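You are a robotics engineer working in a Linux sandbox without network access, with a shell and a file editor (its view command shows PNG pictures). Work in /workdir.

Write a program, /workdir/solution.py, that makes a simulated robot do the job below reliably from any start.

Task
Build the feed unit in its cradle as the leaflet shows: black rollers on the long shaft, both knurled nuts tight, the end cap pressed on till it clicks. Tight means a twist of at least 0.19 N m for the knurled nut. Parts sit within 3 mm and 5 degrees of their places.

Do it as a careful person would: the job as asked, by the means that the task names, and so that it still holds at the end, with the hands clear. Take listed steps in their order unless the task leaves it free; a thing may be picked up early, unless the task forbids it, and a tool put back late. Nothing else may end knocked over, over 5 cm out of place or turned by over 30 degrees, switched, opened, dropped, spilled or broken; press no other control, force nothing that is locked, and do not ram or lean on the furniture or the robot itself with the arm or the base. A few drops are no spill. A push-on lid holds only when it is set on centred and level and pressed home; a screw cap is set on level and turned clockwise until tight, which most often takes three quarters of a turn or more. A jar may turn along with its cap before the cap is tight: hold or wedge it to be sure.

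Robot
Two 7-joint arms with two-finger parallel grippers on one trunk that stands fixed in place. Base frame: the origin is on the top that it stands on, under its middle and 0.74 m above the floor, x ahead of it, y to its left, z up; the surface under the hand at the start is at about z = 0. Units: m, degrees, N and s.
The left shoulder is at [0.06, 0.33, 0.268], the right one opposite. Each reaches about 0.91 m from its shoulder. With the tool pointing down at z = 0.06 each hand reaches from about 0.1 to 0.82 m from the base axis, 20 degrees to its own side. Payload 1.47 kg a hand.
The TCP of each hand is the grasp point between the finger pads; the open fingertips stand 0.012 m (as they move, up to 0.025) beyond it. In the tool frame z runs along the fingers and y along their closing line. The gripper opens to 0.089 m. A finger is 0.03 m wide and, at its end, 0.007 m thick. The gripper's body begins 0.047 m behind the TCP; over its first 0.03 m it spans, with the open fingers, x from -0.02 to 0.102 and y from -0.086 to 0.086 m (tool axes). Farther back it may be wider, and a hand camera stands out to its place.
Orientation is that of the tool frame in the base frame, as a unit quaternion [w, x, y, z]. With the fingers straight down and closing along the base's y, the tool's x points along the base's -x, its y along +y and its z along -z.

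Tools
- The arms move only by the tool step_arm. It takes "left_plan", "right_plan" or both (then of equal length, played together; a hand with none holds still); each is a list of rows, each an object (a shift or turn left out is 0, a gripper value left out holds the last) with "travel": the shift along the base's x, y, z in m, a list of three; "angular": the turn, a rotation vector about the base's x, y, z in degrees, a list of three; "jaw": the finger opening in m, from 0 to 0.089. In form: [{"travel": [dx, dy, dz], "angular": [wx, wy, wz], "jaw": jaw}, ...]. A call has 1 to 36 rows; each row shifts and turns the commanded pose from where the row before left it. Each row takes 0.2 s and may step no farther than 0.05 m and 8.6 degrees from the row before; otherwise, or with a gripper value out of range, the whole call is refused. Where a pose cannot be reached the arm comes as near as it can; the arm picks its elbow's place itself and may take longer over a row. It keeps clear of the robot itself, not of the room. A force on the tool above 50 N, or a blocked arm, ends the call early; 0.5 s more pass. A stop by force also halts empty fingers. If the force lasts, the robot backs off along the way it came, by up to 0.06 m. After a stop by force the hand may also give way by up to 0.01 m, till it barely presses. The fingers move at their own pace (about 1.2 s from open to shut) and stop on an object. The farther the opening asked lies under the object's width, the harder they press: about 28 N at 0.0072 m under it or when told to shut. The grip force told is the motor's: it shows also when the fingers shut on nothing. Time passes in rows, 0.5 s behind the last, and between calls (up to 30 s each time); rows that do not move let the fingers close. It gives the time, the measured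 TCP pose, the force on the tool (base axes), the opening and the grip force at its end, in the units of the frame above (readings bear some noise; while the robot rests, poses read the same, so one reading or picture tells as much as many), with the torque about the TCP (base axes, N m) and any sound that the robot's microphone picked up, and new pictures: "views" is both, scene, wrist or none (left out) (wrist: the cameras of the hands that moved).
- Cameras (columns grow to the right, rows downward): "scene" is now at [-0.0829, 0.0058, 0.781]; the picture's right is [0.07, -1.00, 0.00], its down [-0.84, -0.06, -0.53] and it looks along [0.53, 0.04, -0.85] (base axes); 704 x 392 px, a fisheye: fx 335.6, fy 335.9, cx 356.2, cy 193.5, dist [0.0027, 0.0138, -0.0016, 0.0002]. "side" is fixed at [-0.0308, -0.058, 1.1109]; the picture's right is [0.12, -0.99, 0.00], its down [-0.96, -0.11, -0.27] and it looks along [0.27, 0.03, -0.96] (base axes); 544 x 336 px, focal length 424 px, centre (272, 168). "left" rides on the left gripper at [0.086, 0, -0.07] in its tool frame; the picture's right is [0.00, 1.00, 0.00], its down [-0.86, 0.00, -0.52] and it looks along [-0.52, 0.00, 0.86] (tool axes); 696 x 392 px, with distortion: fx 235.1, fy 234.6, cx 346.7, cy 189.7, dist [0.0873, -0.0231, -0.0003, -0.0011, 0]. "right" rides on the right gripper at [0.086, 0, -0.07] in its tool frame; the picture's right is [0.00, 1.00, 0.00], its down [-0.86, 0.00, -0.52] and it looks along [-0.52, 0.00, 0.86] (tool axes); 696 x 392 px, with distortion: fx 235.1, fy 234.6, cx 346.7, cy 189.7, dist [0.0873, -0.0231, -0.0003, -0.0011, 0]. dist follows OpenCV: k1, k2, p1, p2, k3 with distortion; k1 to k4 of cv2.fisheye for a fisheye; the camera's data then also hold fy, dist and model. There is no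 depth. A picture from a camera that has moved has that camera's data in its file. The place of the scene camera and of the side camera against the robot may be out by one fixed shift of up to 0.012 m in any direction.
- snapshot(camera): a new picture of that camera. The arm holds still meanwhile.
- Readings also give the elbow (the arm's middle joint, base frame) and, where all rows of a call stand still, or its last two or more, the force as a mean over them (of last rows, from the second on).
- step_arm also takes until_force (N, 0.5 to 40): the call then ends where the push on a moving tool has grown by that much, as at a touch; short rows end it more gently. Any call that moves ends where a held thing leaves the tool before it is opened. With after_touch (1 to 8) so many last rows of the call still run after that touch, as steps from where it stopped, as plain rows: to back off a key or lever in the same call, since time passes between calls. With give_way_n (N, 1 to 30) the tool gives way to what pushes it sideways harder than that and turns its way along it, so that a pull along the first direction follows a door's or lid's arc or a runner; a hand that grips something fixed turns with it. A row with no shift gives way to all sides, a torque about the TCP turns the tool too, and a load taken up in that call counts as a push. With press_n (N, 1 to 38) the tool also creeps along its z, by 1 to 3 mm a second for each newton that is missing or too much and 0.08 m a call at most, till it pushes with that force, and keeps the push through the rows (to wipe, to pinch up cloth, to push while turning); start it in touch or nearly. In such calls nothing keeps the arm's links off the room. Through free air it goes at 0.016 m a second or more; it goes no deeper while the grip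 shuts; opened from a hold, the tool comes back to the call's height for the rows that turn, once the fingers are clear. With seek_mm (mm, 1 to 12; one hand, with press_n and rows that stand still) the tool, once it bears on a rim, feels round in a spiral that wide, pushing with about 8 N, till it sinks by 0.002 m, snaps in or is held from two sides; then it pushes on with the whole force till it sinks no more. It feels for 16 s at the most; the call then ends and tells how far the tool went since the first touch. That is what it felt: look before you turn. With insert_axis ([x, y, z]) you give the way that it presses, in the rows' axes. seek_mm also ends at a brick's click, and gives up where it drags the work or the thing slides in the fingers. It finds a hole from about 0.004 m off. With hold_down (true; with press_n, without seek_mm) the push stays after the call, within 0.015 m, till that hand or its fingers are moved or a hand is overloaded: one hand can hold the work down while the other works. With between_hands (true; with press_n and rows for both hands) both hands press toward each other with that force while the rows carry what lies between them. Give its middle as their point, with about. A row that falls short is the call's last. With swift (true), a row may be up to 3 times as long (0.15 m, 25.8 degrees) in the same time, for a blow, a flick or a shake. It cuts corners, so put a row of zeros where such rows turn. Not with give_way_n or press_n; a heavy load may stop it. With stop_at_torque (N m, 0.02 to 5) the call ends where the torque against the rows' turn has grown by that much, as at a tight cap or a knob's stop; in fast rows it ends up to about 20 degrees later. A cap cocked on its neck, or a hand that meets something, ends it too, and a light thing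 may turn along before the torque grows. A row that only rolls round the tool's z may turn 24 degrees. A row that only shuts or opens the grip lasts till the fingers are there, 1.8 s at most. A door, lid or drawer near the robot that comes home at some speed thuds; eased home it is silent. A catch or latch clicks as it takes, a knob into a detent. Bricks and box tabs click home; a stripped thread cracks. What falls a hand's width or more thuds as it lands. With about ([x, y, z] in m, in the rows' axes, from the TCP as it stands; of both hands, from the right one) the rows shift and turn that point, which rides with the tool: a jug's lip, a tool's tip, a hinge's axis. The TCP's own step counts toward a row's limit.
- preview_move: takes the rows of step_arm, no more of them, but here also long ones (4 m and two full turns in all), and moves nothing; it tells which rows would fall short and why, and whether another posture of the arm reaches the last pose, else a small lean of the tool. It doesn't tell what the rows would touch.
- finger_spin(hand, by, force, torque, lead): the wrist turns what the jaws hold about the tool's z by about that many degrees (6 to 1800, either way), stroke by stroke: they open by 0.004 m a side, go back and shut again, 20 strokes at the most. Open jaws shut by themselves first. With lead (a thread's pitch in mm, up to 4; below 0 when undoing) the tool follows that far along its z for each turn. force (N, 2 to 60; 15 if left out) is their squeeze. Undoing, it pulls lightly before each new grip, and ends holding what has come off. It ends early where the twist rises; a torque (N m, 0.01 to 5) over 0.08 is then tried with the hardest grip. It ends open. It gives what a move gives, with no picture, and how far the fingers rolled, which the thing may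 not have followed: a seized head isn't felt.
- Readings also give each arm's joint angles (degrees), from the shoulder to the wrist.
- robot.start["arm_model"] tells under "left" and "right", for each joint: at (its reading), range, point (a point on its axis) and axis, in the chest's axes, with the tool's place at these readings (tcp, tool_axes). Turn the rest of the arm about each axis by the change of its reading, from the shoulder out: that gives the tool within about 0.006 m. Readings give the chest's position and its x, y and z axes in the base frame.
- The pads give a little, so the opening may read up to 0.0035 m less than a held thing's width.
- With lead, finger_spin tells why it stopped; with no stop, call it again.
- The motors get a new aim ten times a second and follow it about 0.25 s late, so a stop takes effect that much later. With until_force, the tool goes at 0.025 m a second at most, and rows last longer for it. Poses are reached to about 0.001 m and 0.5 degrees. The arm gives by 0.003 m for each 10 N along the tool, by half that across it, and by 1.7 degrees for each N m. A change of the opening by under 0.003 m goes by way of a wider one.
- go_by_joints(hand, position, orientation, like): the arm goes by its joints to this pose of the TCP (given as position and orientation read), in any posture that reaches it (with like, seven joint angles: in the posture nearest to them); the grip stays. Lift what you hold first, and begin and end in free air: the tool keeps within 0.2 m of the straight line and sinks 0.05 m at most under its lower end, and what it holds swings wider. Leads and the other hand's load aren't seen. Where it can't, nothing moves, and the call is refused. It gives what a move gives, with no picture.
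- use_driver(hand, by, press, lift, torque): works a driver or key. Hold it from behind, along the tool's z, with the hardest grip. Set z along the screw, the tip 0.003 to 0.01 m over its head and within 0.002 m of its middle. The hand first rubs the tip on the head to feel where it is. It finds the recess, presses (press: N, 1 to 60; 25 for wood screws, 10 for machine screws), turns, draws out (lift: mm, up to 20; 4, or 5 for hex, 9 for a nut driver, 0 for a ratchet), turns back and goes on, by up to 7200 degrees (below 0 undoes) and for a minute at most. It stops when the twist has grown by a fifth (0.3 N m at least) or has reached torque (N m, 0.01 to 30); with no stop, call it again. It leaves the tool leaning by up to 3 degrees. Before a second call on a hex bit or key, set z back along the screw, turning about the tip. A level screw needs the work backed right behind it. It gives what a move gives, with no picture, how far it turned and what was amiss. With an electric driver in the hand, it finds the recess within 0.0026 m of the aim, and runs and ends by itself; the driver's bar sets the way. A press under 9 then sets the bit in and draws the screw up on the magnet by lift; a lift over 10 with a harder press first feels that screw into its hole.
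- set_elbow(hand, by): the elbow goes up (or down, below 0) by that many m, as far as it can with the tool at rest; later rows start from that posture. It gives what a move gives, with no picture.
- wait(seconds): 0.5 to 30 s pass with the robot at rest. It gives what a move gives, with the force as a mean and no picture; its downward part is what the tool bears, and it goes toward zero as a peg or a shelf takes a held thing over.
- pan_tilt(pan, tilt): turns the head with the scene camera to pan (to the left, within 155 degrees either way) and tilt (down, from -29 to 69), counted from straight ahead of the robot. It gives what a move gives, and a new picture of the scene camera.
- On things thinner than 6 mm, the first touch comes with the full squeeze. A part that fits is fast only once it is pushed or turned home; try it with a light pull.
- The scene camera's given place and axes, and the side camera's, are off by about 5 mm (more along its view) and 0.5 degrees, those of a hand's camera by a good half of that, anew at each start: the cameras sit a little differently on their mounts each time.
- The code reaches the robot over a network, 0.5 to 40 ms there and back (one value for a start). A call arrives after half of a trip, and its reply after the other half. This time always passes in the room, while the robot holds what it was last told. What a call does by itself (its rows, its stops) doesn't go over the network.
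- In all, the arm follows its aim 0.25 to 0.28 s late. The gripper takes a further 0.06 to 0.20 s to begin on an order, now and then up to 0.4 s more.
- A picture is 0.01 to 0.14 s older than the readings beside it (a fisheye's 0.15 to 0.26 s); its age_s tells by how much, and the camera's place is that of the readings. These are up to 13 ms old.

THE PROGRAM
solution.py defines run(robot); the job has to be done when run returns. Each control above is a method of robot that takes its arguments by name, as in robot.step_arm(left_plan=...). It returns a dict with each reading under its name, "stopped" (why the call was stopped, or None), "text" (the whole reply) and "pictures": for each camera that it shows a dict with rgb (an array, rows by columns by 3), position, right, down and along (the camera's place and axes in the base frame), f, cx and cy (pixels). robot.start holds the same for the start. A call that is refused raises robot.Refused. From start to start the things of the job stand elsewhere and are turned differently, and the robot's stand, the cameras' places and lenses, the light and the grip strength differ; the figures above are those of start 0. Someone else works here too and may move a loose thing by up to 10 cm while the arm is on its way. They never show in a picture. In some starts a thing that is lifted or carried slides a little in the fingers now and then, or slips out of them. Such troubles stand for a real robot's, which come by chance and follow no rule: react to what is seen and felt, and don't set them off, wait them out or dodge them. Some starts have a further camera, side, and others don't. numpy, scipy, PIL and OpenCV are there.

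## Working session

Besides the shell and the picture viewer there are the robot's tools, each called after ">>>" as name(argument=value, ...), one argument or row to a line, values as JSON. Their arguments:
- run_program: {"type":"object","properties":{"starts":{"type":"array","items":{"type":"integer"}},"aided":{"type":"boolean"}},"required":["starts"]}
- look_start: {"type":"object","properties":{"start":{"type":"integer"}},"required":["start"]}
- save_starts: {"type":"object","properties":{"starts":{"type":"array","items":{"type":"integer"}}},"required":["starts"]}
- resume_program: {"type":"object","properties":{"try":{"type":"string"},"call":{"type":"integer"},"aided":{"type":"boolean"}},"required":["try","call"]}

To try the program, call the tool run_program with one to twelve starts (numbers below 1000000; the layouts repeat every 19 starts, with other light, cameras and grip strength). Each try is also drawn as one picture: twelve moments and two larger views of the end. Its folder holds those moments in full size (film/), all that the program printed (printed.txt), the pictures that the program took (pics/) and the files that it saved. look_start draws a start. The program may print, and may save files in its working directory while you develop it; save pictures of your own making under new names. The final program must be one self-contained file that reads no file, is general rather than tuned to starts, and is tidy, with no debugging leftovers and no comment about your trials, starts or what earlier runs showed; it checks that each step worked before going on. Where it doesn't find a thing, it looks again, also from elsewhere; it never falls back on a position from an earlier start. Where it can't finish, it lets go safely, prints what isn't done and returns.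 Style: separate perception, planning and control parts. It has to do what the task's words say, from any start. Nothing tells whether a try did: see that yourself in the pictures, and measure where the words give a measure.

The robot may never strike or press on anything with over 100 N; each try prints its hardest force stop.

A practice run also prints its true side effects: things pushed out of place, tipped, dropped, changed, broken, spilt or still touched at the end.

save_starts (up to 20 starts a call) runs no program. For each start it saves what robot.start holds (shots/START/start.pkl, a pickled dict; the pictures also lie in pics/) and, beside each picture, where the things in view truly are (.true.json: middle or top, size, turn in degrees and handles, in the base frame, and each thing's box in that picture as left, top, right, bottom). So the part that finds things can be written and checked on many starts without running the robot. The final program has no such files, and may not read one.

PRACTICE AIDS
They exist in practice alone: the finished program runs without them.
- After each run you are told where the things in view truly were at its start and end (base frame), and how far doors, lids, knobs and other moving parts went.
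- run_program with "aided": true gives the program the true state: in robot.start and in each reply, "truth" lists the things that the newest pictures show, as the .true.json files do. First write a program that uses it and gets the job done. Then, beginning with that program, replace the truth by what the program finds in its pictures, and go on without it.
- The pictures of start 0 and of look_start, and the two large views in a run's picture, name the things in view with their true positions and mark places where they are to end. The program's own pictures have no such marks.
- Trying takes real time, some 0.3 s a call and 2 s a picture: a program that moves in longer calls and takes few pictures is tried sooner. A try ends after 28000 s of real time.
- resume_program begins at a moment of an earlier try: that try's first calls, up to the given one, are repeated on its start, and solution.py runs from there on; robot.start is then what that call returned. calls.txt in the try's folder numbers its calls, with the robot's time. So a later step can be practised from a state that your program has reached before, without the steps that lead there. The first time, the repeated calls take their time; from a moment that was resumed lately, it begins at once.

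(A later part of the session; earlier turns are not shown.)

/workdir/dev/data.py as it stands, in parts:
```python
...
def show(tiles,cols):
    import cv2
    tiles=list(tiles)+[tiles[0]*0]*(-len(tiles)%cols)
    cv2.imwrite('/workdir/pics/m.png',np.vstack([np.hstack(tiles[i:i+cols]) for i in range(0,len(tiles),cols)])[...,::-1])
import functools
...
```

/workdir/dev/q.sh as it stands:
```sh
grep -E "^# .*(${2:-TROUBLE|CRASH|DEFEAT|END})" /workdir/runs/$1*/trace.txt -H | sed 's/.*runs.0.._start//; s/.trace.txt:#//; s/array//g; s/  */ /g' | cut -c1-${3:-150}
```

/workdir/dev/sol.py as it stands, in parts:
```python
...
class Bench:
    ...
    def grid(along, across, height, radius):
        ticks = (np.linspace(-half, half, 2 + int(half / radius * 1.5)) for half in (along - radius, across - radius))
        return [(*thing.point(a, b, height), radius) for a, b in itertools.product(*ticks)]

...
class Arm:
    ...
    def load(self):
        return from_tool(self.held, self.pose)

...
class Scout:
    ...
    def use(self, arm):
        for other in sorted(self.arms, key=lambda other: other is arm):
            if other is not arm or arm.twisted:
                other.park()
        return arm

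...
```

```bash
cd /workdir; for s in 43 49; do echo; sh dev/q.sh 022_start$s "TAKE|EXAM|DROP|TROUBLE|DEFEAT|REACH" 210 | tail -16; done
```

```text
43 45 TAKE 0 spacer sleeve right aside cost 1.8 [ 224.9 -353.4 0. ] lean 0 tilt 15 15 roll 188 182 t 87.4
43 55 DROP spacer sleeve 5 14
43 57 TROUBLE the spacer sleeve slipped out of the fingers
43 REACH [ 39. 46. 49. 66. -33. 82. -84.] row 12 (row 12: the arm would meet the other arm; short by 0.007 m and 3.0 degrees)
43 87 TROUBLE the left hand did not get to [ 0.3 -0.3 0.1] (out of reach)
43 REACH [ 40. 46. 49. 66. -33. 82. -83.] row 3 (row 3: the arm would meet the other arm; short by 0.012 m and 7.0 degrees)
43 88 TROUBLE the left hand did not get to [ 0.3 -0.3 0.1] (out of reach)
43 REACH [ 40. 46. 49. 66. -33. 82. -83.] row 3 (row 3: the arm would meet the other arm; short by 0.003 m and 8.0 degrees)
43 89 TROUBLE the left hand did not get to [ 0.3 -0.4 0.1] (out of reach)

49 346 TAKE 4 short shaft right fit cost 1.5 [424. 21.5 5. ] lean 90 tilt 8 -82 roll 239 225 t 682.6
49 370 TAKE 5 spacer sleeve right fit cost 0.6 [226.2 46.2 0. ] lean 0 tilt 0 0 roll 244 239 t 746.7
49 378 DROP spacer sleeve 11 13
49 380 TROUBLE the spacer sleeve slipped out of the fingers
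49 432 EXAM spacer sleeve [182.4 -63.7 15.3] 0.22 -> [181.8 -64.9 15.2] lean 59 score 0.20 true [ 0.2 -1.1 -9.2 0. ]
49 432 TAKE 5 spacer sleeve left aside cost 1.8 [180.1 -60. 12.1] lean 59 tilt 8 -45 roll 183 129 t 882.5
49 441 TROUBLE the fingers did not shut properly on the spacer sleeve
49 481 EXAM spacer sleeve [186.2 -61.9 16. ] 0.23 -> [184.5 -62.5 14.9] lean 121 score 0.19 true [ 0.5 -1.5 -8.9 0. ]
49 490 EXAM spacer sleeve [239.7 -4.3 25.7] 0.17 -> [238.9 -8.7 16.9] lean 126 score 0.18 true [-53.9 -55.3 -10.9 0. ]
49 499 EXAM spacer sleeve [354. -79.1 11.1] 0.17 -> [346.7 -90.1 8.5] lean 42 score 0.11 true [-63.7 -95.9 -2.5 0. ]
49 REACH [ 82. -30. 15. 146. -11. 61. -59.] row 32 (row 32: the arm would meet the robot's body; short by 0.01 m and 2.0 degrees)
49 501 TROUBLE the left hand did not get to [-0.1 -0. 0.1] (out of reach)
49 REACH [ 75. -24. 25. 141. -10. 61. -28.] row 6 (row 6: the arm would meet the robot's body; short by 0.003 m and 3.0 degrees)
49 502 TROUBLE the left hand did not get to [-0.1 -0.1 0.1] (out of reach)
49 REACH [ 75. -24. 25. 141. -10. 61. -28.] row 3 (row 3: the arm would meet the robot's body; short by 0.011 m and 8.0 degrees)
49 503 TROUBLE the left hand did not get to [-0.1 0.1 0.1] (out of reach)
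```

```bash
cd /workdir; grep -E "^(# )?(8[3-9]) " runs/022_start43/trace.txt | cut -c1-170; sed -n 86,89p runs/022_start43/calls.txt | cut -c1-300; cat dev/t_prev.py | head -30; grep -rh -m2 -i "would fall short\|all rows\|another posture" runs/0*/printed.txt runs/0*/*.txt 2>/dev/null | head -5 | cut -c1-500
```

```text
83 172.2 step l 35  [ 93.  678.2 349.9] [1.2, 0.1, 0.6] 0.0887   
84 180.1 step l 36  [ 377.7 -119.2  250.4] [-0.2, -0.5, -0.9] 0.0887   
86 snapshot {'camera': 'left'}
# 86 TUMB spacer sleeve [(array([ 263., -373.,   10.]), 0.27), (array([ 180., -117.,   18.]), 0.2), (array([ 238., -314.,   18.]), 0.19), (array([ 252., -163.,   16.]), 0
87 214.0 step l 16  [ 303.3 -265.6  216.5] [-0.8, 0.2, 0.2] 0.0887   
# 87 TROUBLE the left hand did not get to [ 0.3 -0.3  0.1] (out of reach)
88 215.2 step l 12  [ 302.8 -266.8  216.5] [-0.1, 0.7, 0.4] 0.0887   
# 88 TROUBLE the left hand did not get to [ 0.3 -0.3  0.1] (out of reach)
89 216.3 step l 33  [ 302.8 -266.8  216.6] [-0.1, 0.0, -0.7] 0.0887   
# 89 TROUBLE the left hand did not get to [ 0.3 -0.4  0.1] (out of reach)
# 89 CRASH File "solution.py", line 1864, in run | File "solution.py", line 1766, in run | File "solution.py", line 1561, in build | File "solution.py", line 1572, in do 
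# 89 END 0 216.3
86 181.1 s snapshot
87 214.0 s step_arm
88 215.2 s step_arm
89 216.3 s step_arm
from sol import *
import pickle,re,collections
R=pickle.load(open('../runs/011_start3/prev.pkl','rb')); sh=np.array([0.06,-0.33,0.268])
T=collections.defaultdict(str); why=collections.Counter()
for r,rel,tilt,n,rep in R:
    t=rep['text']; ok='every row is in reach' in t
    w=re.findall(r'\(([^;)]*)',t); why.update(set(w))
    g=Pose(at_height(sh+r*turn_z(20)[:,0],0.03),tool_axes(20+rel,tilt))
    m=in_reach(g,sh)
    T[r,rel]+={(1,1):'#',(1,0):'+',(0,1):'X',(0,0):'.'}[int(ok),int(m)]
for r in sorted({k[0] for k in T}): print('%.2f'%r,' '.join(T[k].center(8) for k in T if k[0]==r))
print(why); print(R[0][4]); print(R[300][4])
{'stopped': None, 'text': 'left hand would fall short: row 1 (row 1: the arm is stretched; short by 0.303 m and 0.0 degrees; no clear posture reaches the last pose from here)', 'left hand would fall short': 'row 1 (row 1: the arm is stretched; short by 0.303 m and 0.0 degrees; no clear posture reaches the last pose from here)', 'truth': [{'name': 'lower frame', 'centre': [0.474, 0.236, 0.054], 'size': [0.15, 0.044, 0.108], 'yaw': -87.0, 'tilt': 0, 'foot_top_z': [0.0, 0.108]}, {'name': 'top plate
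{'stopped': None, 'text': "left hand would fall short: row 1 (row 1: the arm would meet the robot's body; short by 0.069 m and 0.0 degrees; no clear posture reaches the last pose from here)", 'left hand would fall short': "row 1 (row 1: the arm would meet the robot's body; short by 0.069 m and 0.0 degrees; no clear posture reaches the last pose from here)", 'truth': [{'name': 'lower frame', 'centre': [0.474, 0.236, 0.054], 'size': [0.15, 0.044, 0.108], 'yaw': -87.0, 'tilt': 0, 'foot_top_z': [0.0
(0.252, -0.275) 0.25 0.604 left hand would fall short: row 9, 10, 11 (row 9: the arm would meet the other arm; short by 0.003 m and 2.0 d
(0.252, -0.275) 0.21 0.590 left hand would fall short: row 10, 11 (row 10: the arm would meet the other arm; short by 0.017 m and 8.0 deg
{'stopped': None, 'text': 'left hand would fall short: row 1 (row 1: the arm is stretched; short by 0.303 m and 0.0 degrees; no clear posture reaches the last pose from here)', 'left hand would fall short': 'row 1 (row 1: the arm is stretched; short by 0.303 m and 0.0 degrees; no clear posture reaches the last pose from here)', 'truth': [{'name': 'lower frame', 'centre': [0.474, 0.236, 0.054], 'size': [0.15, 0.044, 0.108], 'yaw': -87.0, 'tilt': 0, 'foot_top_z': [0.0, 0.108]}, {'name': 'top plate
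```

```bash
cd /workdir; grep -h "# REACH" runs/02[12]*/trace.txt | sed -E 's/.*\] //; s/rows? [0-9]+( to [0-9]+)?(, [0-9]+)*//g; s/short by.*//' | sort | uniq -c | sort -rn | head; for s in 41 38 53; do echo; sh dev/q.sh 022_start$s "TAKE|DROP|TROUBLE|DEFEAT|REACH" 190 | tail -22; done
```

```text
     19 chest axes: [[1.0,
     17 chest axes: [[1.0, 
     16  (: joint 1 at its end (1 is at the shoulder); 
     11  (: the arm would meet the robot's body; 
      7 right_wrist_force: [
      3  (: the arm would meet the other arm; 
      1 right_wrist_force: [1.
      1 right_wrist_force: [0.
      1 right_wrist_force: [-0
      1  (: joint 7 at its end (1 is at the shoulder); 

41 519 TAKE 3 long shaft right aside cost 16.7 [ 152. -269.6 5. ] lean 90 tilt -58 -58 roll 50 102 t 1104.8
41 REACH [-33. -25. 102. 156. 7. 76. 154.] row 3 (row 3: the arm would meet the robot's body; short by 0.021 m and 0.0 degrees)
41 522 TROUBLE the right hand did not get to [ 0.2 -0.3 0. ] (out of reach)
41 522 TAKE 3 long shaft right aside cost 16.7 [ 152. -269.6 5. ] lean 90 tilt -58 -58 roll 50 102 t 1120.9
41 REACH [-43. -22. 110. 156. 5. 73. 157.] row 3 (row 3: the arm would meet the robot's body; short by 0.006 m and 0.0 degrees)
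41 525 TROUBLE the right hand did not get to [ 0.2 -0.3 0. ] (out of reach)
41 525 TAKE 3 long shaft right aside cost 16.7 [ 152. -269.6 5. ] lean 90 tilt -58 -58 roll 50 102 t 1137.3
41 REACH [-31. -40. 103. 156. 19. 78. 141.] row 3 (row 3: the arm would meet the robot's body; short by 0.012 m and 0.0 degrees)
41 528 TROUBLE the right hand did not get to [ 0.2 -0.3 0. ] (out of reach)
41 528 TAKE 3 long shaft right aside cost 16.7 [ 152. -269.6 5. ] lean 90 tilt -58 -58 roll 50 102 t 1154.3
41 REACH [-41. -27. 109. 156. 9. 73. 152.] row 3 (row 3: the arm would meet the robot's body; short by 0.004 m and 0.0 degrees)
41 531 TROUBLE the right hand did not get to [ 0.2 -0.3 0. ] (out of reach)
41 531 TAKE 3 long shaft right aside cost 16.7 [ 152. -269.6 5. ] lean 90 tilt -58 -58 roll 50 102 t 1170.9
41 REACH [ 13. 2. 50. 155. -13. 81. 175.] row 3 (row 3: joint 7 at its end (1 is at the shoulder); short by 0.033 m and 0.0 degrees)
41 534 TROUBLE the right hand did not get to [ 0.2 -0.3 0. ] (out of reach)
41 534 TAKE 3 long shaft right aside cost 16.7 [ 152. -269.6 5. ] lean 90 tilt -58 -58 roll 50 102 t 1187.8
41 REACH [ 58. 7. 3. 156. -14. 74. 175.] row 3 (row 3: the arm would meet the robot's body; short by 0.005 m and 0.0 degrees)
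41 536 TROUBLE the right hand did not get to [ 0.2 -0.3 0. ] (out of reach)
41 536 TAKE 3 long shaft right aside cost 16.7 [ 152. -269.6 5. ] lean 90 tilt -58 -58 roll 50 102 t 1195.2
41 REACH [ 58. 6. 4. 156. -14. 75. 176.] row 3 (row 3: the arm would meet the robot's body; short by 0.006 m and 0.0 degrees)
41 538 TROUBLE the right hand did not get to [ 0.2 -0.3 0. ] (out of reach)
41 538 DEFEAT the long shaft could not be fitted

38 123 TAKE 1 flanged bush left fit cost 0.5 [203. 95.6 0. ] lean 0 tilt 0 0 roll 309 312 t 227.6
38 130 DROP flanged bush 11 13
38 132 TROUBLE the flanged bush slipped out of the fingers
38 185 TAKE 1 flanged bush right aside cost 15.6 [317.6 -25.9 27.9] lean 90 tilt 32 15 roll 327 214 t 360.1
38 208 TAKE 1 flanged bush right aside cost 1.9 [212.1 -36.4 10. ] lean 90 tilt 15 -58 roll 305 237 t 403.6
38 233 TAKE 1 flanged bush right fit cost 0.5 [189.1 31.8 0. ] lean 0 tilt 0 0 roll 230 229 t 458.4
38 252 TAKE 2 flanged bush right fit cost 0.5 [202.5 -27.1 0. ] lean 0 tilt 0 0 roll 45 42 t 494.8
38 261 DROP flanged bush 2 10
38 263 TROUBLE the flanged bush slipped out of the fingers
38 312 TAKE 2 flanged bush left aside cost 16.9 [179.9 -40.7 18. ] lean 180 tilt 15 -58 roll 192 188 t 609.5
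38 339 TAKE 2 flanged bush left aside cost 1.2 [211.1 -48.9 6.3] lean 71 tilt 15 -58 roll 186 125 t 669.9
38 REACH [175. -47. -92. 115. -41. 83. 39.] row 1 (row 1: joint 1 at its end (1 is at the shoulder); short by 0.044 m and 0.0 degrees)
38 341 TROUBLE the left hand did not get to [ 0.2 -0.1 0.1] (out of reach)
38 341 TAKE 2 flanged bush right aside cost 1.5 [211.1 -48.9 6.3] lean 71 tilt 15 -58 roll 60 169 t 677.4
38 368 TAKE 2 flanged bush right fit cost 0.5 [203.4 77.2 0. ] lean 0 tilt 0 0 roll 49 42 t 753.9
38 387 TAKE 3 long shaft left fit cost 0.5 [391.9 274.3 5. ] lean 0 tilt 0 0 roll 180 182 t 789.9
38 398 DROP long shaft 13 20
38 400 TROUBLE the long shaft slipped out of the fingers
38 440 TROUBLE no hand can take it where it is
38 480 TROUBLE no hand can take it where it is
38 520 TROUBLE no hand can take it where it is
38 520 DEFEAT the long shaft could not be fitted

53 1001 TROUBLE the right hand did not get to [0.4 0.1 0.1] (out of reach)
53 REACH [175. -88. -89. 83. -68. 88. -80.] row 2 (row 2: joint 1 at its end (1 is at the shoulder); short by 0.009 m and 0.0 degrees)
53 1002 TROUBLE the right hand did not get to [ 0.3 -0.1 0.1] (out of reach)
53 REACH [176. -81. -89. 82. -62. 89. -80.] row 2 (row 2: joint 1 at its end (1 is at the shoulder); short by 0.02 m and 0.0 degrees)
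53 1004 TROUBLE the right hand did not get to [ 0.4 -0.4 0.2] (out of reach)
53 REACH [175. -79. -89. 81. -60. 89. -80.] row 1 (row 1: joint 1 at its end (1 is at the shoulder); short by 0.009 m and 0.0 degrees)
53 1005 TROUBLE the right hand did not get to [ 0.3 -0.4 0.2] (out of reach)
53 REACH [175. -77. -89. 81. -58. 89. -80.] row 1 (row 1: joint 1 at its end (1 is at the shoulder); short by 0.009 m and 0.0 degrees)
53 1006 TROUBLE the right hand did not get to [ 0.3 -0.3 0.2] (out of reach)
53 REACH [175. -74. -89. 80. -55. 90. -80.] row 1 (row 1: joint 1 at its end (1 is at the shoulder); short by 0.008 m and 0.0 degrees)
53 1007 TROUBLE the right hand did not get to [ 0.2 -0.1 0.2] (out of reach)
53 REACH [175. -72. -90. 79. -53. 90. -81.] row 2 (row 2: joint 1 at its end (1 is at the shoulder); short by 0.013 m and 0.0 degrees)
53 1008 TROUBLE the right hand did not get to [ 0.4 -0.2 0.2] (out of reach)
53 REACH [175. -72. -89. 78. -53. 91. -81.] row 2 (row 2: joint 1 at its end (1 is at the shoulder); short by 0.032 m and 0.0 degrees)
53 1009 TROUBLE the right hand did not get to [ 0.1 -0.7 0.3] (out of reach)
53 REACH [175. -71. -88. 78. -52. 91. -80.] row 1 (row 1: joint 1 at its end (1 is at the shoulder); short by 0.031 m and 0.0 degrees)
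53 1010 TROUBLE the right hand cannot rise
53 REACH [175. -69. -90. 77. -50. 92. -81.] row 2 (row 2: joint 1 at its end (1 is at the shoulder); short by 0.022 m and 0.0 degrees)
53 1011 TROUBLE the right hand did not get to [ 0.1 -0.7 0.3] (out of reach)
53 REACH [176. -68. -89. 76. -50. 92. -81.] row 1 (row 1: joint 1 at its end (1 is at the shoulder); short by 0.03 m and 0.0 degrees)
53 1153 TAKE 8 white roller right fit cost 0.6 [ 338. -399. 0.] lean 0 tilt 0 0 roll 214 212 t 2419.3
53 1181 DEFEAT dev end
```

```bash
cd /workdir/dev; cat > t_j.py <<'E'
import pickle,glob,sys,numpy as np
import matplotlib; matplotlib.use('Agg'); import matplotlib.pyplot as plt
fs=sorted(glob.glob('/workdir/runs/%s*/joints.pkl'%sys.argv[1]))
fig,ax=plt.subplots(len(fs)//2,2,figsize=(16,11)); 
for a,f in zip(ax.ravel(),fs):
    J=pickle.load(open(f,'rb'))
    for h,m in (('left','.'),('right','x')):
        n=[j[0] for j in J if j[1]==h]; q=np.array([j[2] for j in J if j[1]==h])
        a.plot(n,q[:,2],m,color='r',ms=2); a.plot(n,q[:,0],m,color='b',ms=2); a.plot(n,q[:,1],m,color='g',ms=2)
    a.set_title(f.split('/')[3],fontsize=8); a.set_ylim(-180,180); a.grid()
plt.tight_layout(); plt.savefig('/workdir/pics/m.png',dpi=90)
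E
python t_j.py 022 2>&1 | tail -3
```

```text
    import matplotlib; matplotlib.use('Agg'); import matplotlib.pyplot as plt
    ^^^^^^^^^^^^^^^^^
ModuleNotFoundError: No module named 'matplotlib'
```

View /workdir/pics/m.png

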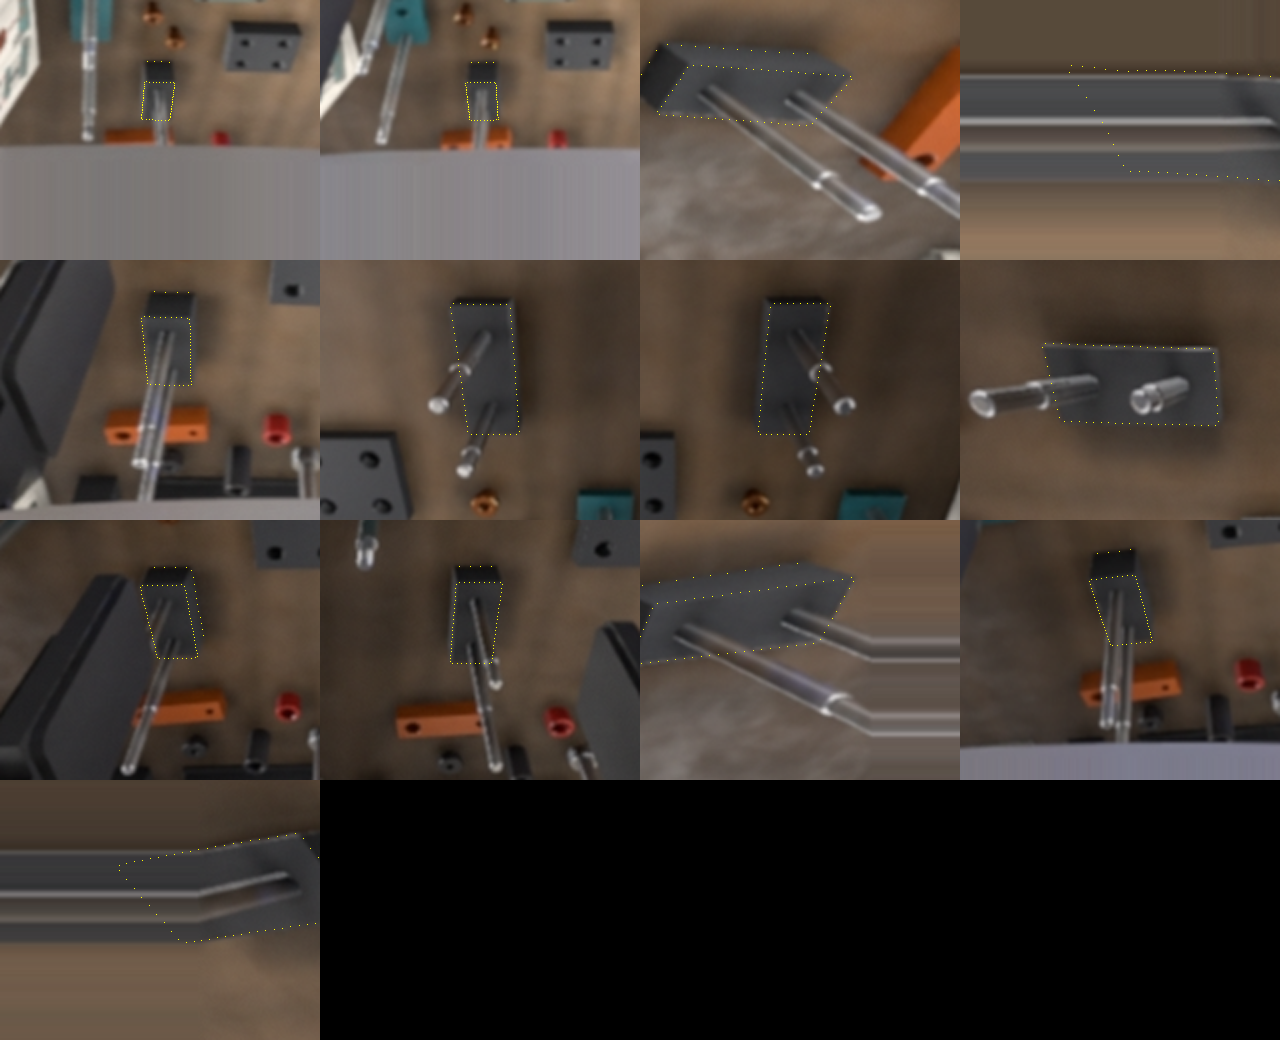

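```bash
cd /workdir/dev; cat > t_j.py <<'E'
import pickle,glob,sys,numpy as np
for f in sorted(glob.glob('/workdir/runs/%s*/joints.pkl'%sys.argv[1])):
    J=pickle.load(open(f,'rb')); q=np.array([j[2] for j in J])
    print(f.split('/')[3],np.histogram(abs(q[:,2]),[0,15,30,45,60,75,100,180])[0],np.histogram(q[:,1],[-180,-45,-30,-10,10,30,180])[0])
if len(sys.argv)>2:
    for j in J:
        if int(sys.argv[2])<=j[0]<=int(sys.argv[3]): print(j[0],j[1][0],np.round(j[2]).astype(int),np.round(np.array(j[3])*1000).astype(int),np.round(j[4],2),np.round(j[5],2))
E
python t_j.py 021; python t_j.py 022 | tail -12; python t_j.py 022_start53 975 1002; python t_j.py 022_start38 325 341
```

```text
021_start38 [ 46  83 102  74   9   2   3] [ 22  36  82 100  48  31]
021_start39 [118 185  72  57  11  10  33] [ 24  51  94 222  62  33]
021_start40 [133  70  22  18  39  76   8] [103  22  44 108  71  18]
021_start41 [197  96 126  24  40  26  15] [ 63 204 111  74  46  26]
021_start42 [89 75 87 93 55 42 44] [ 84  39 122 128  95  17]
021_start44 [19 30  7  5  6  5  0] [ 4 13 45  5  5  0]
021_start46 [14 48 19 11  8  8  0] [22 19 47 17  2  1]
021_start47 [182 173 100  43  23  27   9] [ 42 207 131  69  88  20]
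021_start51 [ 78 146  96  62  44 124   0] [170  37  63 162 104  14]
021_start52 [ 31 101 105  26  67 100   0] [171  14  45 139  35  26]
021_start55 [ 9 17 15  7  6  3  1] [21 12 14 11  0  0]
021_start56 [130  69 138  63  22  12   0] [ 14  67 224  76  42  11]
022_start38 [89 40 60 43 21 11  9] [51 36 54 91 41  0]
022_start41 [55 62 66 55 34 10 30] [38 93 93 36 34 18]
022_start43 [10 11  9  4  2  2  2] [ 5  7 21  2  2  3]
022_start44 [103  93 177  80  20  20  34] [ 58  35 104  54 123 153]
022_start45 [ 62 121 158 120  57  19   7] [ 34  45 101  39 196 129]
022_start46 [ 63 113  92  68  13  19  45] [ 80  44  85 100  64  40]
022_start48 [59 46 30 31 14 24  0] [59 29 42 36 35  3]
022_start49 [101  89  69  11   2   0   0] [11 32 69 71 65 24]
022_start50 [47 62 65 24 17  9  1] [43 35 43 55 28 21]
022_start53 [227 214 141  32  12  61  10] [127  46 147 131 206  40]
022_start54 [78 26 25 11 18  9  9] [55 17 32 48 10 14]
022_start55 [ 19  53  90  98 105  84  31] [ 78  34  82  68  42 176]
022_start53 [227 214 141  32  12  61  10] [127  46 147 131 206  40]
975 r [ 176  -85  -90   95  -66   93 -100] [346 102  60] [-0.16 -0.1   0.98 -0.02] [ 0.35 -0.3   0.29]
976 r [131 -84 -83 134 -63  82 -67] [331 -65  98] [-0.17  0.24  0.95  0.04] [ 0.29 -0.51  0.3 ]
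977 r [131 -86 -92 135 -70  78 -68] [330 -68  37] [-0.17  0.25  0.95  0.04] [ 0.29 -0.52  0.28]
978 r [131 -86 -93 135 -71  77 -68] [332 -66  32] [-0.17  0.25  0.95  0.04] [ 0.29 -0.52  0.28]
979 r [131 -86 -93 135 -71  77 -68] [330 -65  32] [-0.17  0.24  0.95  0.04] [ 0.29 -0.52  0.28]
980 r [130 -81 -76 132 -56  85 -64] [334 -69 150] [-0.17  0.27  0.95  0.05] [ 0.29 -0.52  0.32]
981 r [129 -84 -90 136 -67  77 -66] [333 -70  59] [-0.17  0.27  0.95  0.05] [ 0.28 -0.52  0.3 ]
984 r [130 -85 -89 135 -68  78 -65] [334 -68  60] [-0.17  0.28  0.94  0.05] [ 0.29 -0.52  0.3 ]
985 r [130 -86 -94 136 -72  75 -66] [334 -68  31] [-0.16  0.27  0.95  0.05] [ 0.29 -0.52  0.29]
986 r [130 -86 -94 136 -72  75 -66] [334 -68  31] [-0.17  0.27  0.95  0.05] [ 0.29 -0.52  0.29]
987 r [166 -79 -96 114 -74  62 -25] [336 139  57] [-0.15  0.49  0.85  0.09] [ 0.35 -0.35  0.32]
988 r [166 -80 -97 114 -75  61 -25] [336 140  54] [-0.15  0.49  0.85  0.09] [ 0.35 -0.35  0.32]
989 r [129 -82 -84 135 -62  80 -65] [334 -70  99] [-0.16  0.28  0.95  0.05] [ 0.28 -0.52  0.31]
990 r [130 -84 -93 135 -70  75 -66] [336 -68  38] [-0.17  0.27  0.95  0.05] [ 0.29 -0.52  0.29]
991 r [130 -84 -94 135 -71  74 -66] [335 -67  31] [-0.17  0.28  0.95  0.05] [ 0.29 -0.52  0.29]
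992 r [130 -84 -94 135 -71  74 -66] [335 -67  31] [-0.17  0.27  0.95  0.05] [ 0.29 -0.52  0.29]
993 r [130 -80 -77 132 -56  84 -64] [334 -67 150] [-0.17  0.28  0.94  0.05] [ 0.28 -0.52  0.33]
994 r [129 -82 -90 136 -66  75 -65] [336 -68  60] [-0.17  0.28  0.94  0.05] [ 0.28 -0.52  0.31]
997 r [129 -82 -90 136 -67  75 -65] [336 -68  59] [-0.17  0.28  0.94  0.05] [ 0.28 -0.52  0.31]
998 r [130 -84 -94 136 -71  74 -65] [334 -67  31] [-0.16  0.28  0.94  0.05] [ 0.29 -0.52  0.3 ]
999 r [130 -84 -94 136 -71  74 -65] [334 -68  30] [-0.16  0.28  0.94  0.05] [ 0.29 -0.52  0.29]
1000 r [130 -84 -94 136 -71  74 -65] [334 -68  30] [-0.16  0.28  0.94  0.05] [ 0.29 -0.52  0.29]
1001 r [175 -85 -93  84 -65  84 -81] [435 124  56] [-0.17  0.18  0.97  0.03] [ 0.35 -0.3   0.29]
1002 r [175 -88 -89  83 -68  88 -80] [438 123  66] [-0.17  0.18  0.97  0.03] [ 0.36 -0.3   0.28]
022_start38 [89 40 60 43 21 11  9] [51 36 54 91 41  0]
325 l [  24   12   45  161 -164   49  167] [213 -46  36] [ 0.24  0.76 -0.43  0.42] [0.13 0.26 0.55]
326 l [  24   12   45  160 -164   50  167] [212 -48  36] [ 0.24  0.76 -0.43  0.42] [0.13 0.26 0.55]
327 l [  24   15   44  160 -165   52  166] [211 -48  26] [ 0.24  0.76 -0.44  0.42] [0.15 0.25 0.54]
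328 l [  24   15   44  160 -165   52  165] [212 -48  26] [ 0.24  0.76 -0.44  0.42] [0.15 0.25 0.54]
329 l [ 18 -73 -46 115 -51 118  54] [ 91 679 348] [0.   0.74 0.67 0.  ] [-0.19  0.45  0.39]
330 l [165 -63 -77 126 -60  84 -76] [225 -68 170] [-0.    0.07  1.   -0.  ] [0.32 0.35 0.41]
331 l [166 -66 -88 130 -69  76 -74] [227 -67  88] [-0.    0.07  1.    0.  ] [0.33 0.34 0.39]
334 l [167 -34 -96 134 -46  52  34] [216 -62  89] [-0.    0.83 -0.56  0.  ] [0.24 0.32 0.51]
337 l [132  12 -64 136  16  40 109] [222 -69  91] [0.   0.9  0.44 0.  ] [0.04 0.24 0.55]
340 l [176 -47 -93 115 -41  83  39] [219 -67 150] [-0.07  0.85 -0.51 -0.11] [0.28 0.3  0.47]
341 l [175 -47 -92 115 -41  83  39] [219 -67 150] [-0.06  0.85 -0.51 -0.11] [0.28 0.3  0.46]
```

```bash
cd /workdir; grep -B3 "did not shut properly on the lower" runs/022_start41/trace.txt | cut -c1-120; sh dev/q.sh 022_start41 "TAKE 0|SEEN take lower" 170; for s in 38 44 46 48; do grep -A22 "TAKE 0 lower frame" runs/022_start$s/trace.txt | grep -E "step . ([0-9]{2}|[6-9]) .*0.04[34]" | cut -c1-100 | head -1; done; sed -n 1,200p dev/data.py; cat dev/t_rec.py
```

```text
198 396.4 step r 1  [ 211.4 -397.7   81.1] [0.1, -1.1, 0.4] 0.0183   
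199 397.5 step r 1  [ 212.  -397.    81.4] [0.8, -0.7, -0.2] 0.0122   
200 398.6 step r 1  [ 211.7 -397.    81.3] [0.0, -0.7, 0.7] 0.0204   
# 200 TROUBLE the fingers did not shut properly on the lower frame
--
245 509.6 step r 1  [ 185.3 -279.5   80.8] [-0.7, 0.0, -0.4] 0.0187   
246 510.9 step r 1  [ 185.4 -279.6   80.8] [0.5, -1.2, 0.0] 0.0121   
247 512.0 step r 1  [ 185.4 -279.6   80.7] [0.7, -0.4, -0.2] 0.0202   
# 247 TROUBLE the fingers did not shut properly on the lower frame
41 44 TAKE 0 spacer sleeve right aside cost 1.3 [ 257.3 -248.8 0. ] lean 0 tilt 8 8 roll 178 175 t 74.6
41 90 TAKE 0 black roller right aside cost 0.9 [ 162.3 -507.2 0. ] lean 0 tilt 8 8 roll 180 182 t 190.9
41 140 TAKE 0 knurled nut right aside cost 1.4 [ 187. -223.6 0. ] lean 0 tilt 15 15 roll 180 176 t 294.0
41 153 TAKE 0 end cap right aside cost 0.9 [ 395.2 -297.7 0. ] lean 0 tilt 0 0 roll 175 178 t 317.4
41 167 TAKE 0 spacer sleeve right aside cost 1.3 [ 263.3 -324.4 0. ] lean 0 tilt 8 8 roll 178 182 t 341.9
41 182 TAKE 0 lower frame right aside cost 1.9 [ 191.6 -341.9 0. ] lean 0 tilt -30 -30 roll 37 123 t 366.3
41 190 SEEN take lower frame [-0.4 1.6 0. ] 0.63 true [-0.4 0.4 0. 0. ]
41 230 TAKE 0 lower frame right aside cost 2.1 [ 191.4 -339. 0. ] lean 0 tilt 32 32 roll 170 312 t 466.9
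41 239 SEEN take lower frame [-0.9 -0.3 0. ] 0.65 true [-0.7 -0.4 0. 0. ]
41 276 TAKE 0 lower frame right aside cost 2.7 [ 191.3 -338.8 0. ] lean 0 tilt 24 24 roll 216 304 t 568.9
41 284 SEEN take lower frame [-1.1 0.3 0. ] 0.68 true [-0.6 -0.2 0. 0. ]
41 297 TAKE 0 lower frame right fit cost 0.9 [482.4 -63.6 0. ] lean 0 tilt 0 0 roll 217 267 t 626.3
41 304 SEEN take lower frame [-0.6 -0.5 0. ] 0.35 true [-0. -0.2 0. 0. ]
112 212.8 step l 22  [321.9 -11.5  71.7] [0.3, -0.1, -3.8] 0.0437   
182 376.9 step r 19  [ 322.6 -135.5   70.2] [-0.2, 0.8, -3.0] 0.0438   
185 380.9 step l 12  [322.4 -17.7  71.9] [-0.1, -0.1, -3.9] 0.044   
150 266.9 step l 12  [322.4 -35.4  72.3] [-0.7, 1.0, -4.0] 0.044   
import pickle,glob,json,numpy as np
from PIL import Image
np.set_printoptions(precision=2,suppress=True,linewidth=170)
def survey(s): return pickle.load(open(glob.glob(f'/workdir/runs/00[789]_start{s+19}/log.pkl')[0],'rb'))[1:]
def log(n): return pickle.load(open(glob.glob(f'/workdir/runs/{n:03d}_start*/log.pkl')[0],'rb'))
def truth(s):
    th={}
    for f in glob.glob(f'/workdir/shots/{s}/pics/*.true.json'):
        for t in json.load(open(f))['things']: th[(t['name'],tuple(t['centre']))]=t
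    return list(th.values())
def cradle_xy(s):
    t=[t for t in truth(s) if t['name']=='long drive shaft'][0]['centre']; return np.array([t[0]-0.07,t[1]-0.299,0])
def drop(s): return pickle.load(open(f'/workdir/runs/011_start{s}/drop.pkl','rb'))
def pic(d,n):
    f=glob.glob(f'/workdir/runs/{d}/pics/{n:03d}_*.png')[0]; j=json.load(open(f[:-3]+'json')); j['rgb']=np.array(Image.open(f).convert('RGB')); return j
def rec(d): return pickle.load(open(f'/workdir/runs/{d}/rec.pkl','rb'))
def view(d,n,eye=None,axes=None,earlier=None):
    import sol
    v=sol.View(pic(d,n))
    if eye is not None: v.eye,v.axes=eye,axes
    if earlier: v.earlier=view(d,earlier)
    return v
def thing(t):
    import sol
    N={k.name:k for k in vars(sol).values() if isinstance(k,(sol.Round,sol.Slab))}; N[None]=None
    return sol.Thing(N[t[0]],*t[1:])
def draw(v,things,centre=None,size=(696,392),scale=1):
    import sol,cv2
    c=np.array([348,196.]) if centre is None else v.project(centre)
    im=cv2.resize(cv2.getRectSubPix(v.rgb.astype(np.uint8),size,tuple(map(float,c))),None,fx=scale,fy=scale,interpolation=cv2.INTER_CUBIC)
    for t,col in zip(things,[(255,255,0),(0,255,0),(255,0,255)]):
        for p in (v.project(sol.in_base(t,sol.outline(t,v))[0])-c+np.array(size)/2)*scale-0.5: cv2.circle(im,(int(round(p[0])),int(round(p[1]))),0,col,-1)
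    return im
def show(tiles,cols):
    import cv2
    tiles=list(tiles)+[tiles[0]*0]*(-len(tiles)%cols)
    cv2.imwrite('/workdir/pics/m.png',np.vstack([np.hstack(tiles[i:i+cols]) for i in range(0,len(tiles),cols)])[...,::-1])
import functools
@functools.lru_cache(None)
def picmap(d):
    ns=[int(l.split()[0]) for l in open(f'/workdir/runs/{d}/trace.txt') if ' snapshot ' in l]
    fs=sorted((f for f in glob.glob(f'/workdir/runs/{d}/pics/*.png') if '/000_' not in f),key=lambda f:int(f.split('/')[-1].split('_')[0]))
    return dict(zip(ns,fs))
def pic(d,n):
    f=picmap(d)[n]; j=json.load(open(f[:-3]+'json')); j['rgb']=np.array(Image.open(f).convert('RGB')); return j
from sol import *
from data import *
import sys,time
np.set_printoptions(precision=1)
what=sys.argv[1]
for d in sys.argv[2:]:
    d,*ns=d.split(':')
    for r in rec(d):
        if r['who']!=what or ns and str(r['n']) not in ns: continue
        V=[view(d,*v) for v in r['views']]; T=[thing(t) for t in r['things']]; t0=time.time()
        if what=='exam':
            g=thing(r['thing']); f=examine(g,V,resting_heights(T,g.kind)); tr=r['true']
            print(d,r['n'],g.kind.name[:6],f.middle*1000,'lean %.0f %.2f'%(f.lean,f.score),None if tr is None else ((thing(r['seen']).middle-f.middle)*1000+tr[:3],tr[3]),'t%.0f'%(time.time()-t0))
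        else:
            k=thing((r['kind'],UP)).kind; cr=[t for t in T if t.kind is CRADLE][0]
            F=find_tumbled(k,V,cr.place,Bench.SPREAD,resting_heights(T,k))
            print(d,r['n'],k.name[:6],*[f'{np.round(f.middle*1000)} {f.score:.2f}' for f in F[:4]],'t%.0f'%(time.time()-t0))
```

```bash
cd /workdir; grep -h -B1 -A1 "# REACH" runs/02[12]*/trace.txt | grep -v "^--" | cut -c1-130 | awk '/# REACH/{r=$0; p=prev; getline n; if (n !~ /TROUBLE/) print p "\n   " r "\n   " n; prev=n; next}{prev=$0}' | head -40; grep -c "REACH" runs/02[12]*/trace.txt | tr '\n' ' ' | sed 's/runs\///g; s/\/trace.txt//g'; cat dev/t_plan.py
```

```text
281 588.4 step l 22 {'until_force': 2.8} [304.1   0.5 103.7] [0.0, -0.6, -1.2] 0.0098   
   # REACH [175.7, -55.7, -124.1, 167.7, -175.4, 120.9, 139.0] [0.3193, 0.3029, 0.4082] .1, 167.7, -175.4, 120.9, 139.0] left_elbow: 
   # 281 DOWN [ 0.1 -0.3 32.2] True
282 589.8 step l 9 {'press_n': 2.8} [304.3   1.3 102. ] [1.1, 0.5, -0.8] 0.0098   
   # REACH [175.4, -55.7, -124.0, 167.8, -175.2, 120.4, 139.2] [0.3235, 0.3061, 0.4068] .0, 167.8, -175.2, 120.4, 139.2] left_elbow: 
   # 282 STIR [-0.3  0.7 30.3]
283 590.9 step l 20 {'until_force': 2.8} [304.4   1.2 100.3] [-0.4, 0.7, -0.8] 0.0098   
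   # REACH [175.8, -55.9, -124.5, 167.6, -175.4, 120.6, 139.3] [0.3222, 0.3065, 0.4083] .5, 167.6, -175.4, 120.6, 139.3] left_elbow: 
   # 283 DOWN [-0.2  0.6 28.6] True
284 592.3 step l 9 {'press_n': 2.8} [304.8   1.5  98.4] [0.2, -1.0, 1.7] 0.0098   
   # REACH [175.6, -55.9, -124.6, 167.6, -175.4, 120.2, 139.5] [0.3239, 0.3073, 0.4068] .6, 167.6, -175.4, 120.2, 139.5] left_elbow: 
   # 284 STIR [-0.4  0.9 26.5]
285 593.4 step l 17 {'until_force': 2.8} [305.1   1.8  98.2] [-0.3, -2.4, 2.7] 0.0099   
   # REACH [175.7, -55.8, -124.9, 167.6, -175.7, 120.2, 139.8] [0.3207, 0.306, 0.4088] 4.9, 167.6, -175.7, 120.2, 139.8] left_elbow: 
   # 285 DOWN [ 0.   0.9 26.4] True
287 597.3 step l 15 {'until_force': 2.8} [305.7   2.1  94.4] [-0.2, -2.2, 1.2] 0.0099   
   # REACH [175.5, -55.9, -125.0, 167.4, -175.6, 119.4, 139.8] [0.3212, 0.3088, 0.4053] .0, 167.4, -175.6, 119.4, 139.8] left_elbow: 
   # 287 DOWN [-0.1  1.8 22.4] True
289 600.8 step l 11 {'until_force': 6} [306.8   1.7  90.5] [-0.8, -2.9, 1.2] 0.0099   
   # REACH [175.6, -56.3, -125.4, 167.0, -175.6, 119.0, 140.1] [0.3241, 0.3072, 0.4066] .4, 167.0, -175.6, 119.0, 140.1] left_elbow: 
   # 289 DOWN [ 0.2  1.5 18.3] True
291 604.3 step l 8 {'until_force': 6} [307.1   2.3  88.1] [-1.4, -3.9, 1.3] 0.0099   
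   # REACH [175.8, -56.3, -126.1, 166.9, -176.0, 118.8, 140.5] [0.3241, 0.3072, 0.4066] .1, 166.9, -176.0, 118.8, 140.5] left_elbow: 
   # 291 DOWN [ 0.2  1.9 15.9] True
292 606.4 step l 9 {'press_n': 2.8} [307.6   1.6  85. ] [-0.3, -2.5, 0.4] 0.0099   
   # REACH [175.8, -56.7, -125.8, 166.5, -175.3, 118.3, 140.0] [0.325, 0.3086, 0.4027] 5.8, 166.5, -175.3, 118.3, 140.0] left_elbow: 
   # 292 STIR [ 0.2  2.2 12.5]
293 607.6 step l 5 {'until_force': 6} [307.7   1.8  83.8] [-1.6, -3.5, 0.8] 0.0099   
   # REACH [175.8, -56.6, -126.2, 166.5, -175.6, 118.1, 140.4] [0.325, 0.3086, 0.4027] 6.2, 166.5, -175.6, 118.1, 140.4] left_elbow: 
   # 293 DOWN [ 0.1  2.2 11.3] True
514 1101.2 step r 1  [ 155.3 -268.2   49.8] [0.3, -0.6, -0.1] 0.0177   
   # REACH [-35. -37. 106. 156.  18.  75. 143.] row 1 (row 1: the arm would meet the robot's body; short by 0.003 m and 0.0 degrees)
   515 1101.9 step r 1  [ 155.3 -268.2   49.8] [-0.3, 0.5, -0.1] 0.0177   
1012 2051.4 step r 4  [450.5 113.8 211.8] [-0.2, -0.5, 0.9] 0.0375   
   # REACH [176. -68. -89.  76. -50.  92. -81.] row 1 (row 1: joint 1 at its end (1 is at the shoulder); short by 0.03 m and 0.0 degr
   1013 2057.1 go_b r 0 {'hand': 'right', 'position': [0.09060450996168035, -0.678568144332111, 0.35], 'like': [-85, -15, 0, 115, 0, 
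170 362.7 step l 3  [ 392.2 -201.5  236.3] [-0.2, -0.7, -0.2] 0.0378   
   # REACH [176. -65. -93.  86. -37.  68.  66.] row 1 (row 1: joint 1 at its end (1 is at the shoulder); short by 0.031 m and 0.0 deg
   171 368.4 go_b l 0 {'hand': 'left', 'position': [0.09050450996168034, 0.678668144332111, 0.35], 'like': [-85, -15, 0, 115, 0, 80, 
021_start38:0 021_start39:0 021_start40:0 021_start41:0 021_start42:10 021_start44:17 021_start46:19 021_start47:0 021_start51:0 021_start52:0 021_start55:0 021_start56:0 022_start38:1 022_start41:9 022_start43:3 022_start44:0 022_start45:0 022_start46:1 022_start48:0 022_start49:3 022_start50:0 022_start53:12 022_start54:0 022_start55:3 from sol import *
from data import *
import time,sys,types
N={k.name:k for k in [*SMALL_PARTS,FRAME,PLATE,CRADLE,HOLDER,BLOCK]}; N[None]=None
def world(s):
    T=[Thing(N[n],p,a,sc) for n,p,a,sc in pickle.load(open(f'world{s}.pkl','rb'))]
    cr=[t for t in T if t.kind is CRADLE][0]
    T=[t for t in T if (t.kind is not HOLDER or apart(t.place,cr.place+[.07,.275,0])<.01) and t.place[1]-cr.place[1]<.39]
    H=[t for t in T if t.kind is HOLDER][0]
    T+=[Thing(LONG_SHAFT,H.place+[0,0.024,0.005]),Thing(SHORT_SHAFT,H.place+[0,-0.024,0.005])]
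    if cr.axes[1,0]<0: cr.axes=turn_z(180)@cr.axes
    return T,cr
def mkarms(): return [types.SimpleNamespace(name=n,shoulder=np.array([.06,y,.268]),parked=n=='R',roll=180,failed_poses=[]) for n,y in (('R',-.33),('L',.33))]
tilt=lambda p: round(np.degrees(np.arcsin(-p.axes[2,0])))
def show(p): return f'{p.thing.kind.name[:3]}:{p.arm.name}{p.cost:.1f}'+(f'({tilt(p.start)}>{tilt(p.goal)} x{in_tool(p.thing,p.start).middle[0]*1000:.0f})' if tilt(p.start) or tilt(p.goal) or not p.fits or p.thing.kind is FRAME else '')
if __name__=='__main__':
  for s in map(int,sys.argv[1:]):
    T,cr=world(s); arms=mkarms(); loose=[t for t in T if t.kind in {st.kind for st in STEPS}]; out=[]; t0=time.time()
    unit_=[Thing(st.kind,cr.point(st.along,0,st.seat),cr.axes) for st in STEPS]
    def use(p):
        for a in arms: a.parked=a is not p.arm
        p.arm.roll=roll_of(p.goal,p.arm.shoulder); T.remove(p.thing); loose.remove(p.thing)
    def aside(t,obst):
        P=Planner(t,obst,cr,arms).plans_to_set_aside()
        if not P: out.append(f'NOASIDE {t.kind.name}'); return
        p=min(P,key=lambda p:p.cost); use(p); n=from_tool(in_tool(t,p.start),p.goal); n=Thing(t.kind,at_height(n.middle,0),n.axes if isinstance(t.kind,Slab) else np.eye(3)); T.append(n); loose.append(n); out.append('['+show(p)+f']')
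    for i,st in enumerate(STEPS):
        if i<2:
            for t in list(loose):
                if t.kind in SMALL_PARTS:
                    pl=Planner(t,[o for o in T if o not in loose]+unit_[:max(k for k,x in enumerate(STEPS) if x.kind is t.kind)],cr,arms)
                    if not pl.is_handy(): aside(t,T)
        P=[p for t in loose if t.kind is st.kind for p in Planner(t,T,cr,arms).plans_to_fit(st)]
        if not P:
            for t in [t for t in loose if t.kind is st.kind][:1]: aside(t,T)
            P=[p for t in loose if t.kind is st.kind for p in Planner(t,T,cr,arms).plans_to_fit(st)]
        if not P: out.append('NOPLAN '+st.kind.name+str(sum(t.kind is st.kind for t in loose)))
        else:
            p=min(P,key=lambda p:p.cost); use(p)
            if p.cost>1.6 or tilt(p.start) or i==0: out.append(show(p))
        T.append(unit_[i])
    print(s,'t%.0f'%(time.time()-t0),' '.join(out),flush=True)
```

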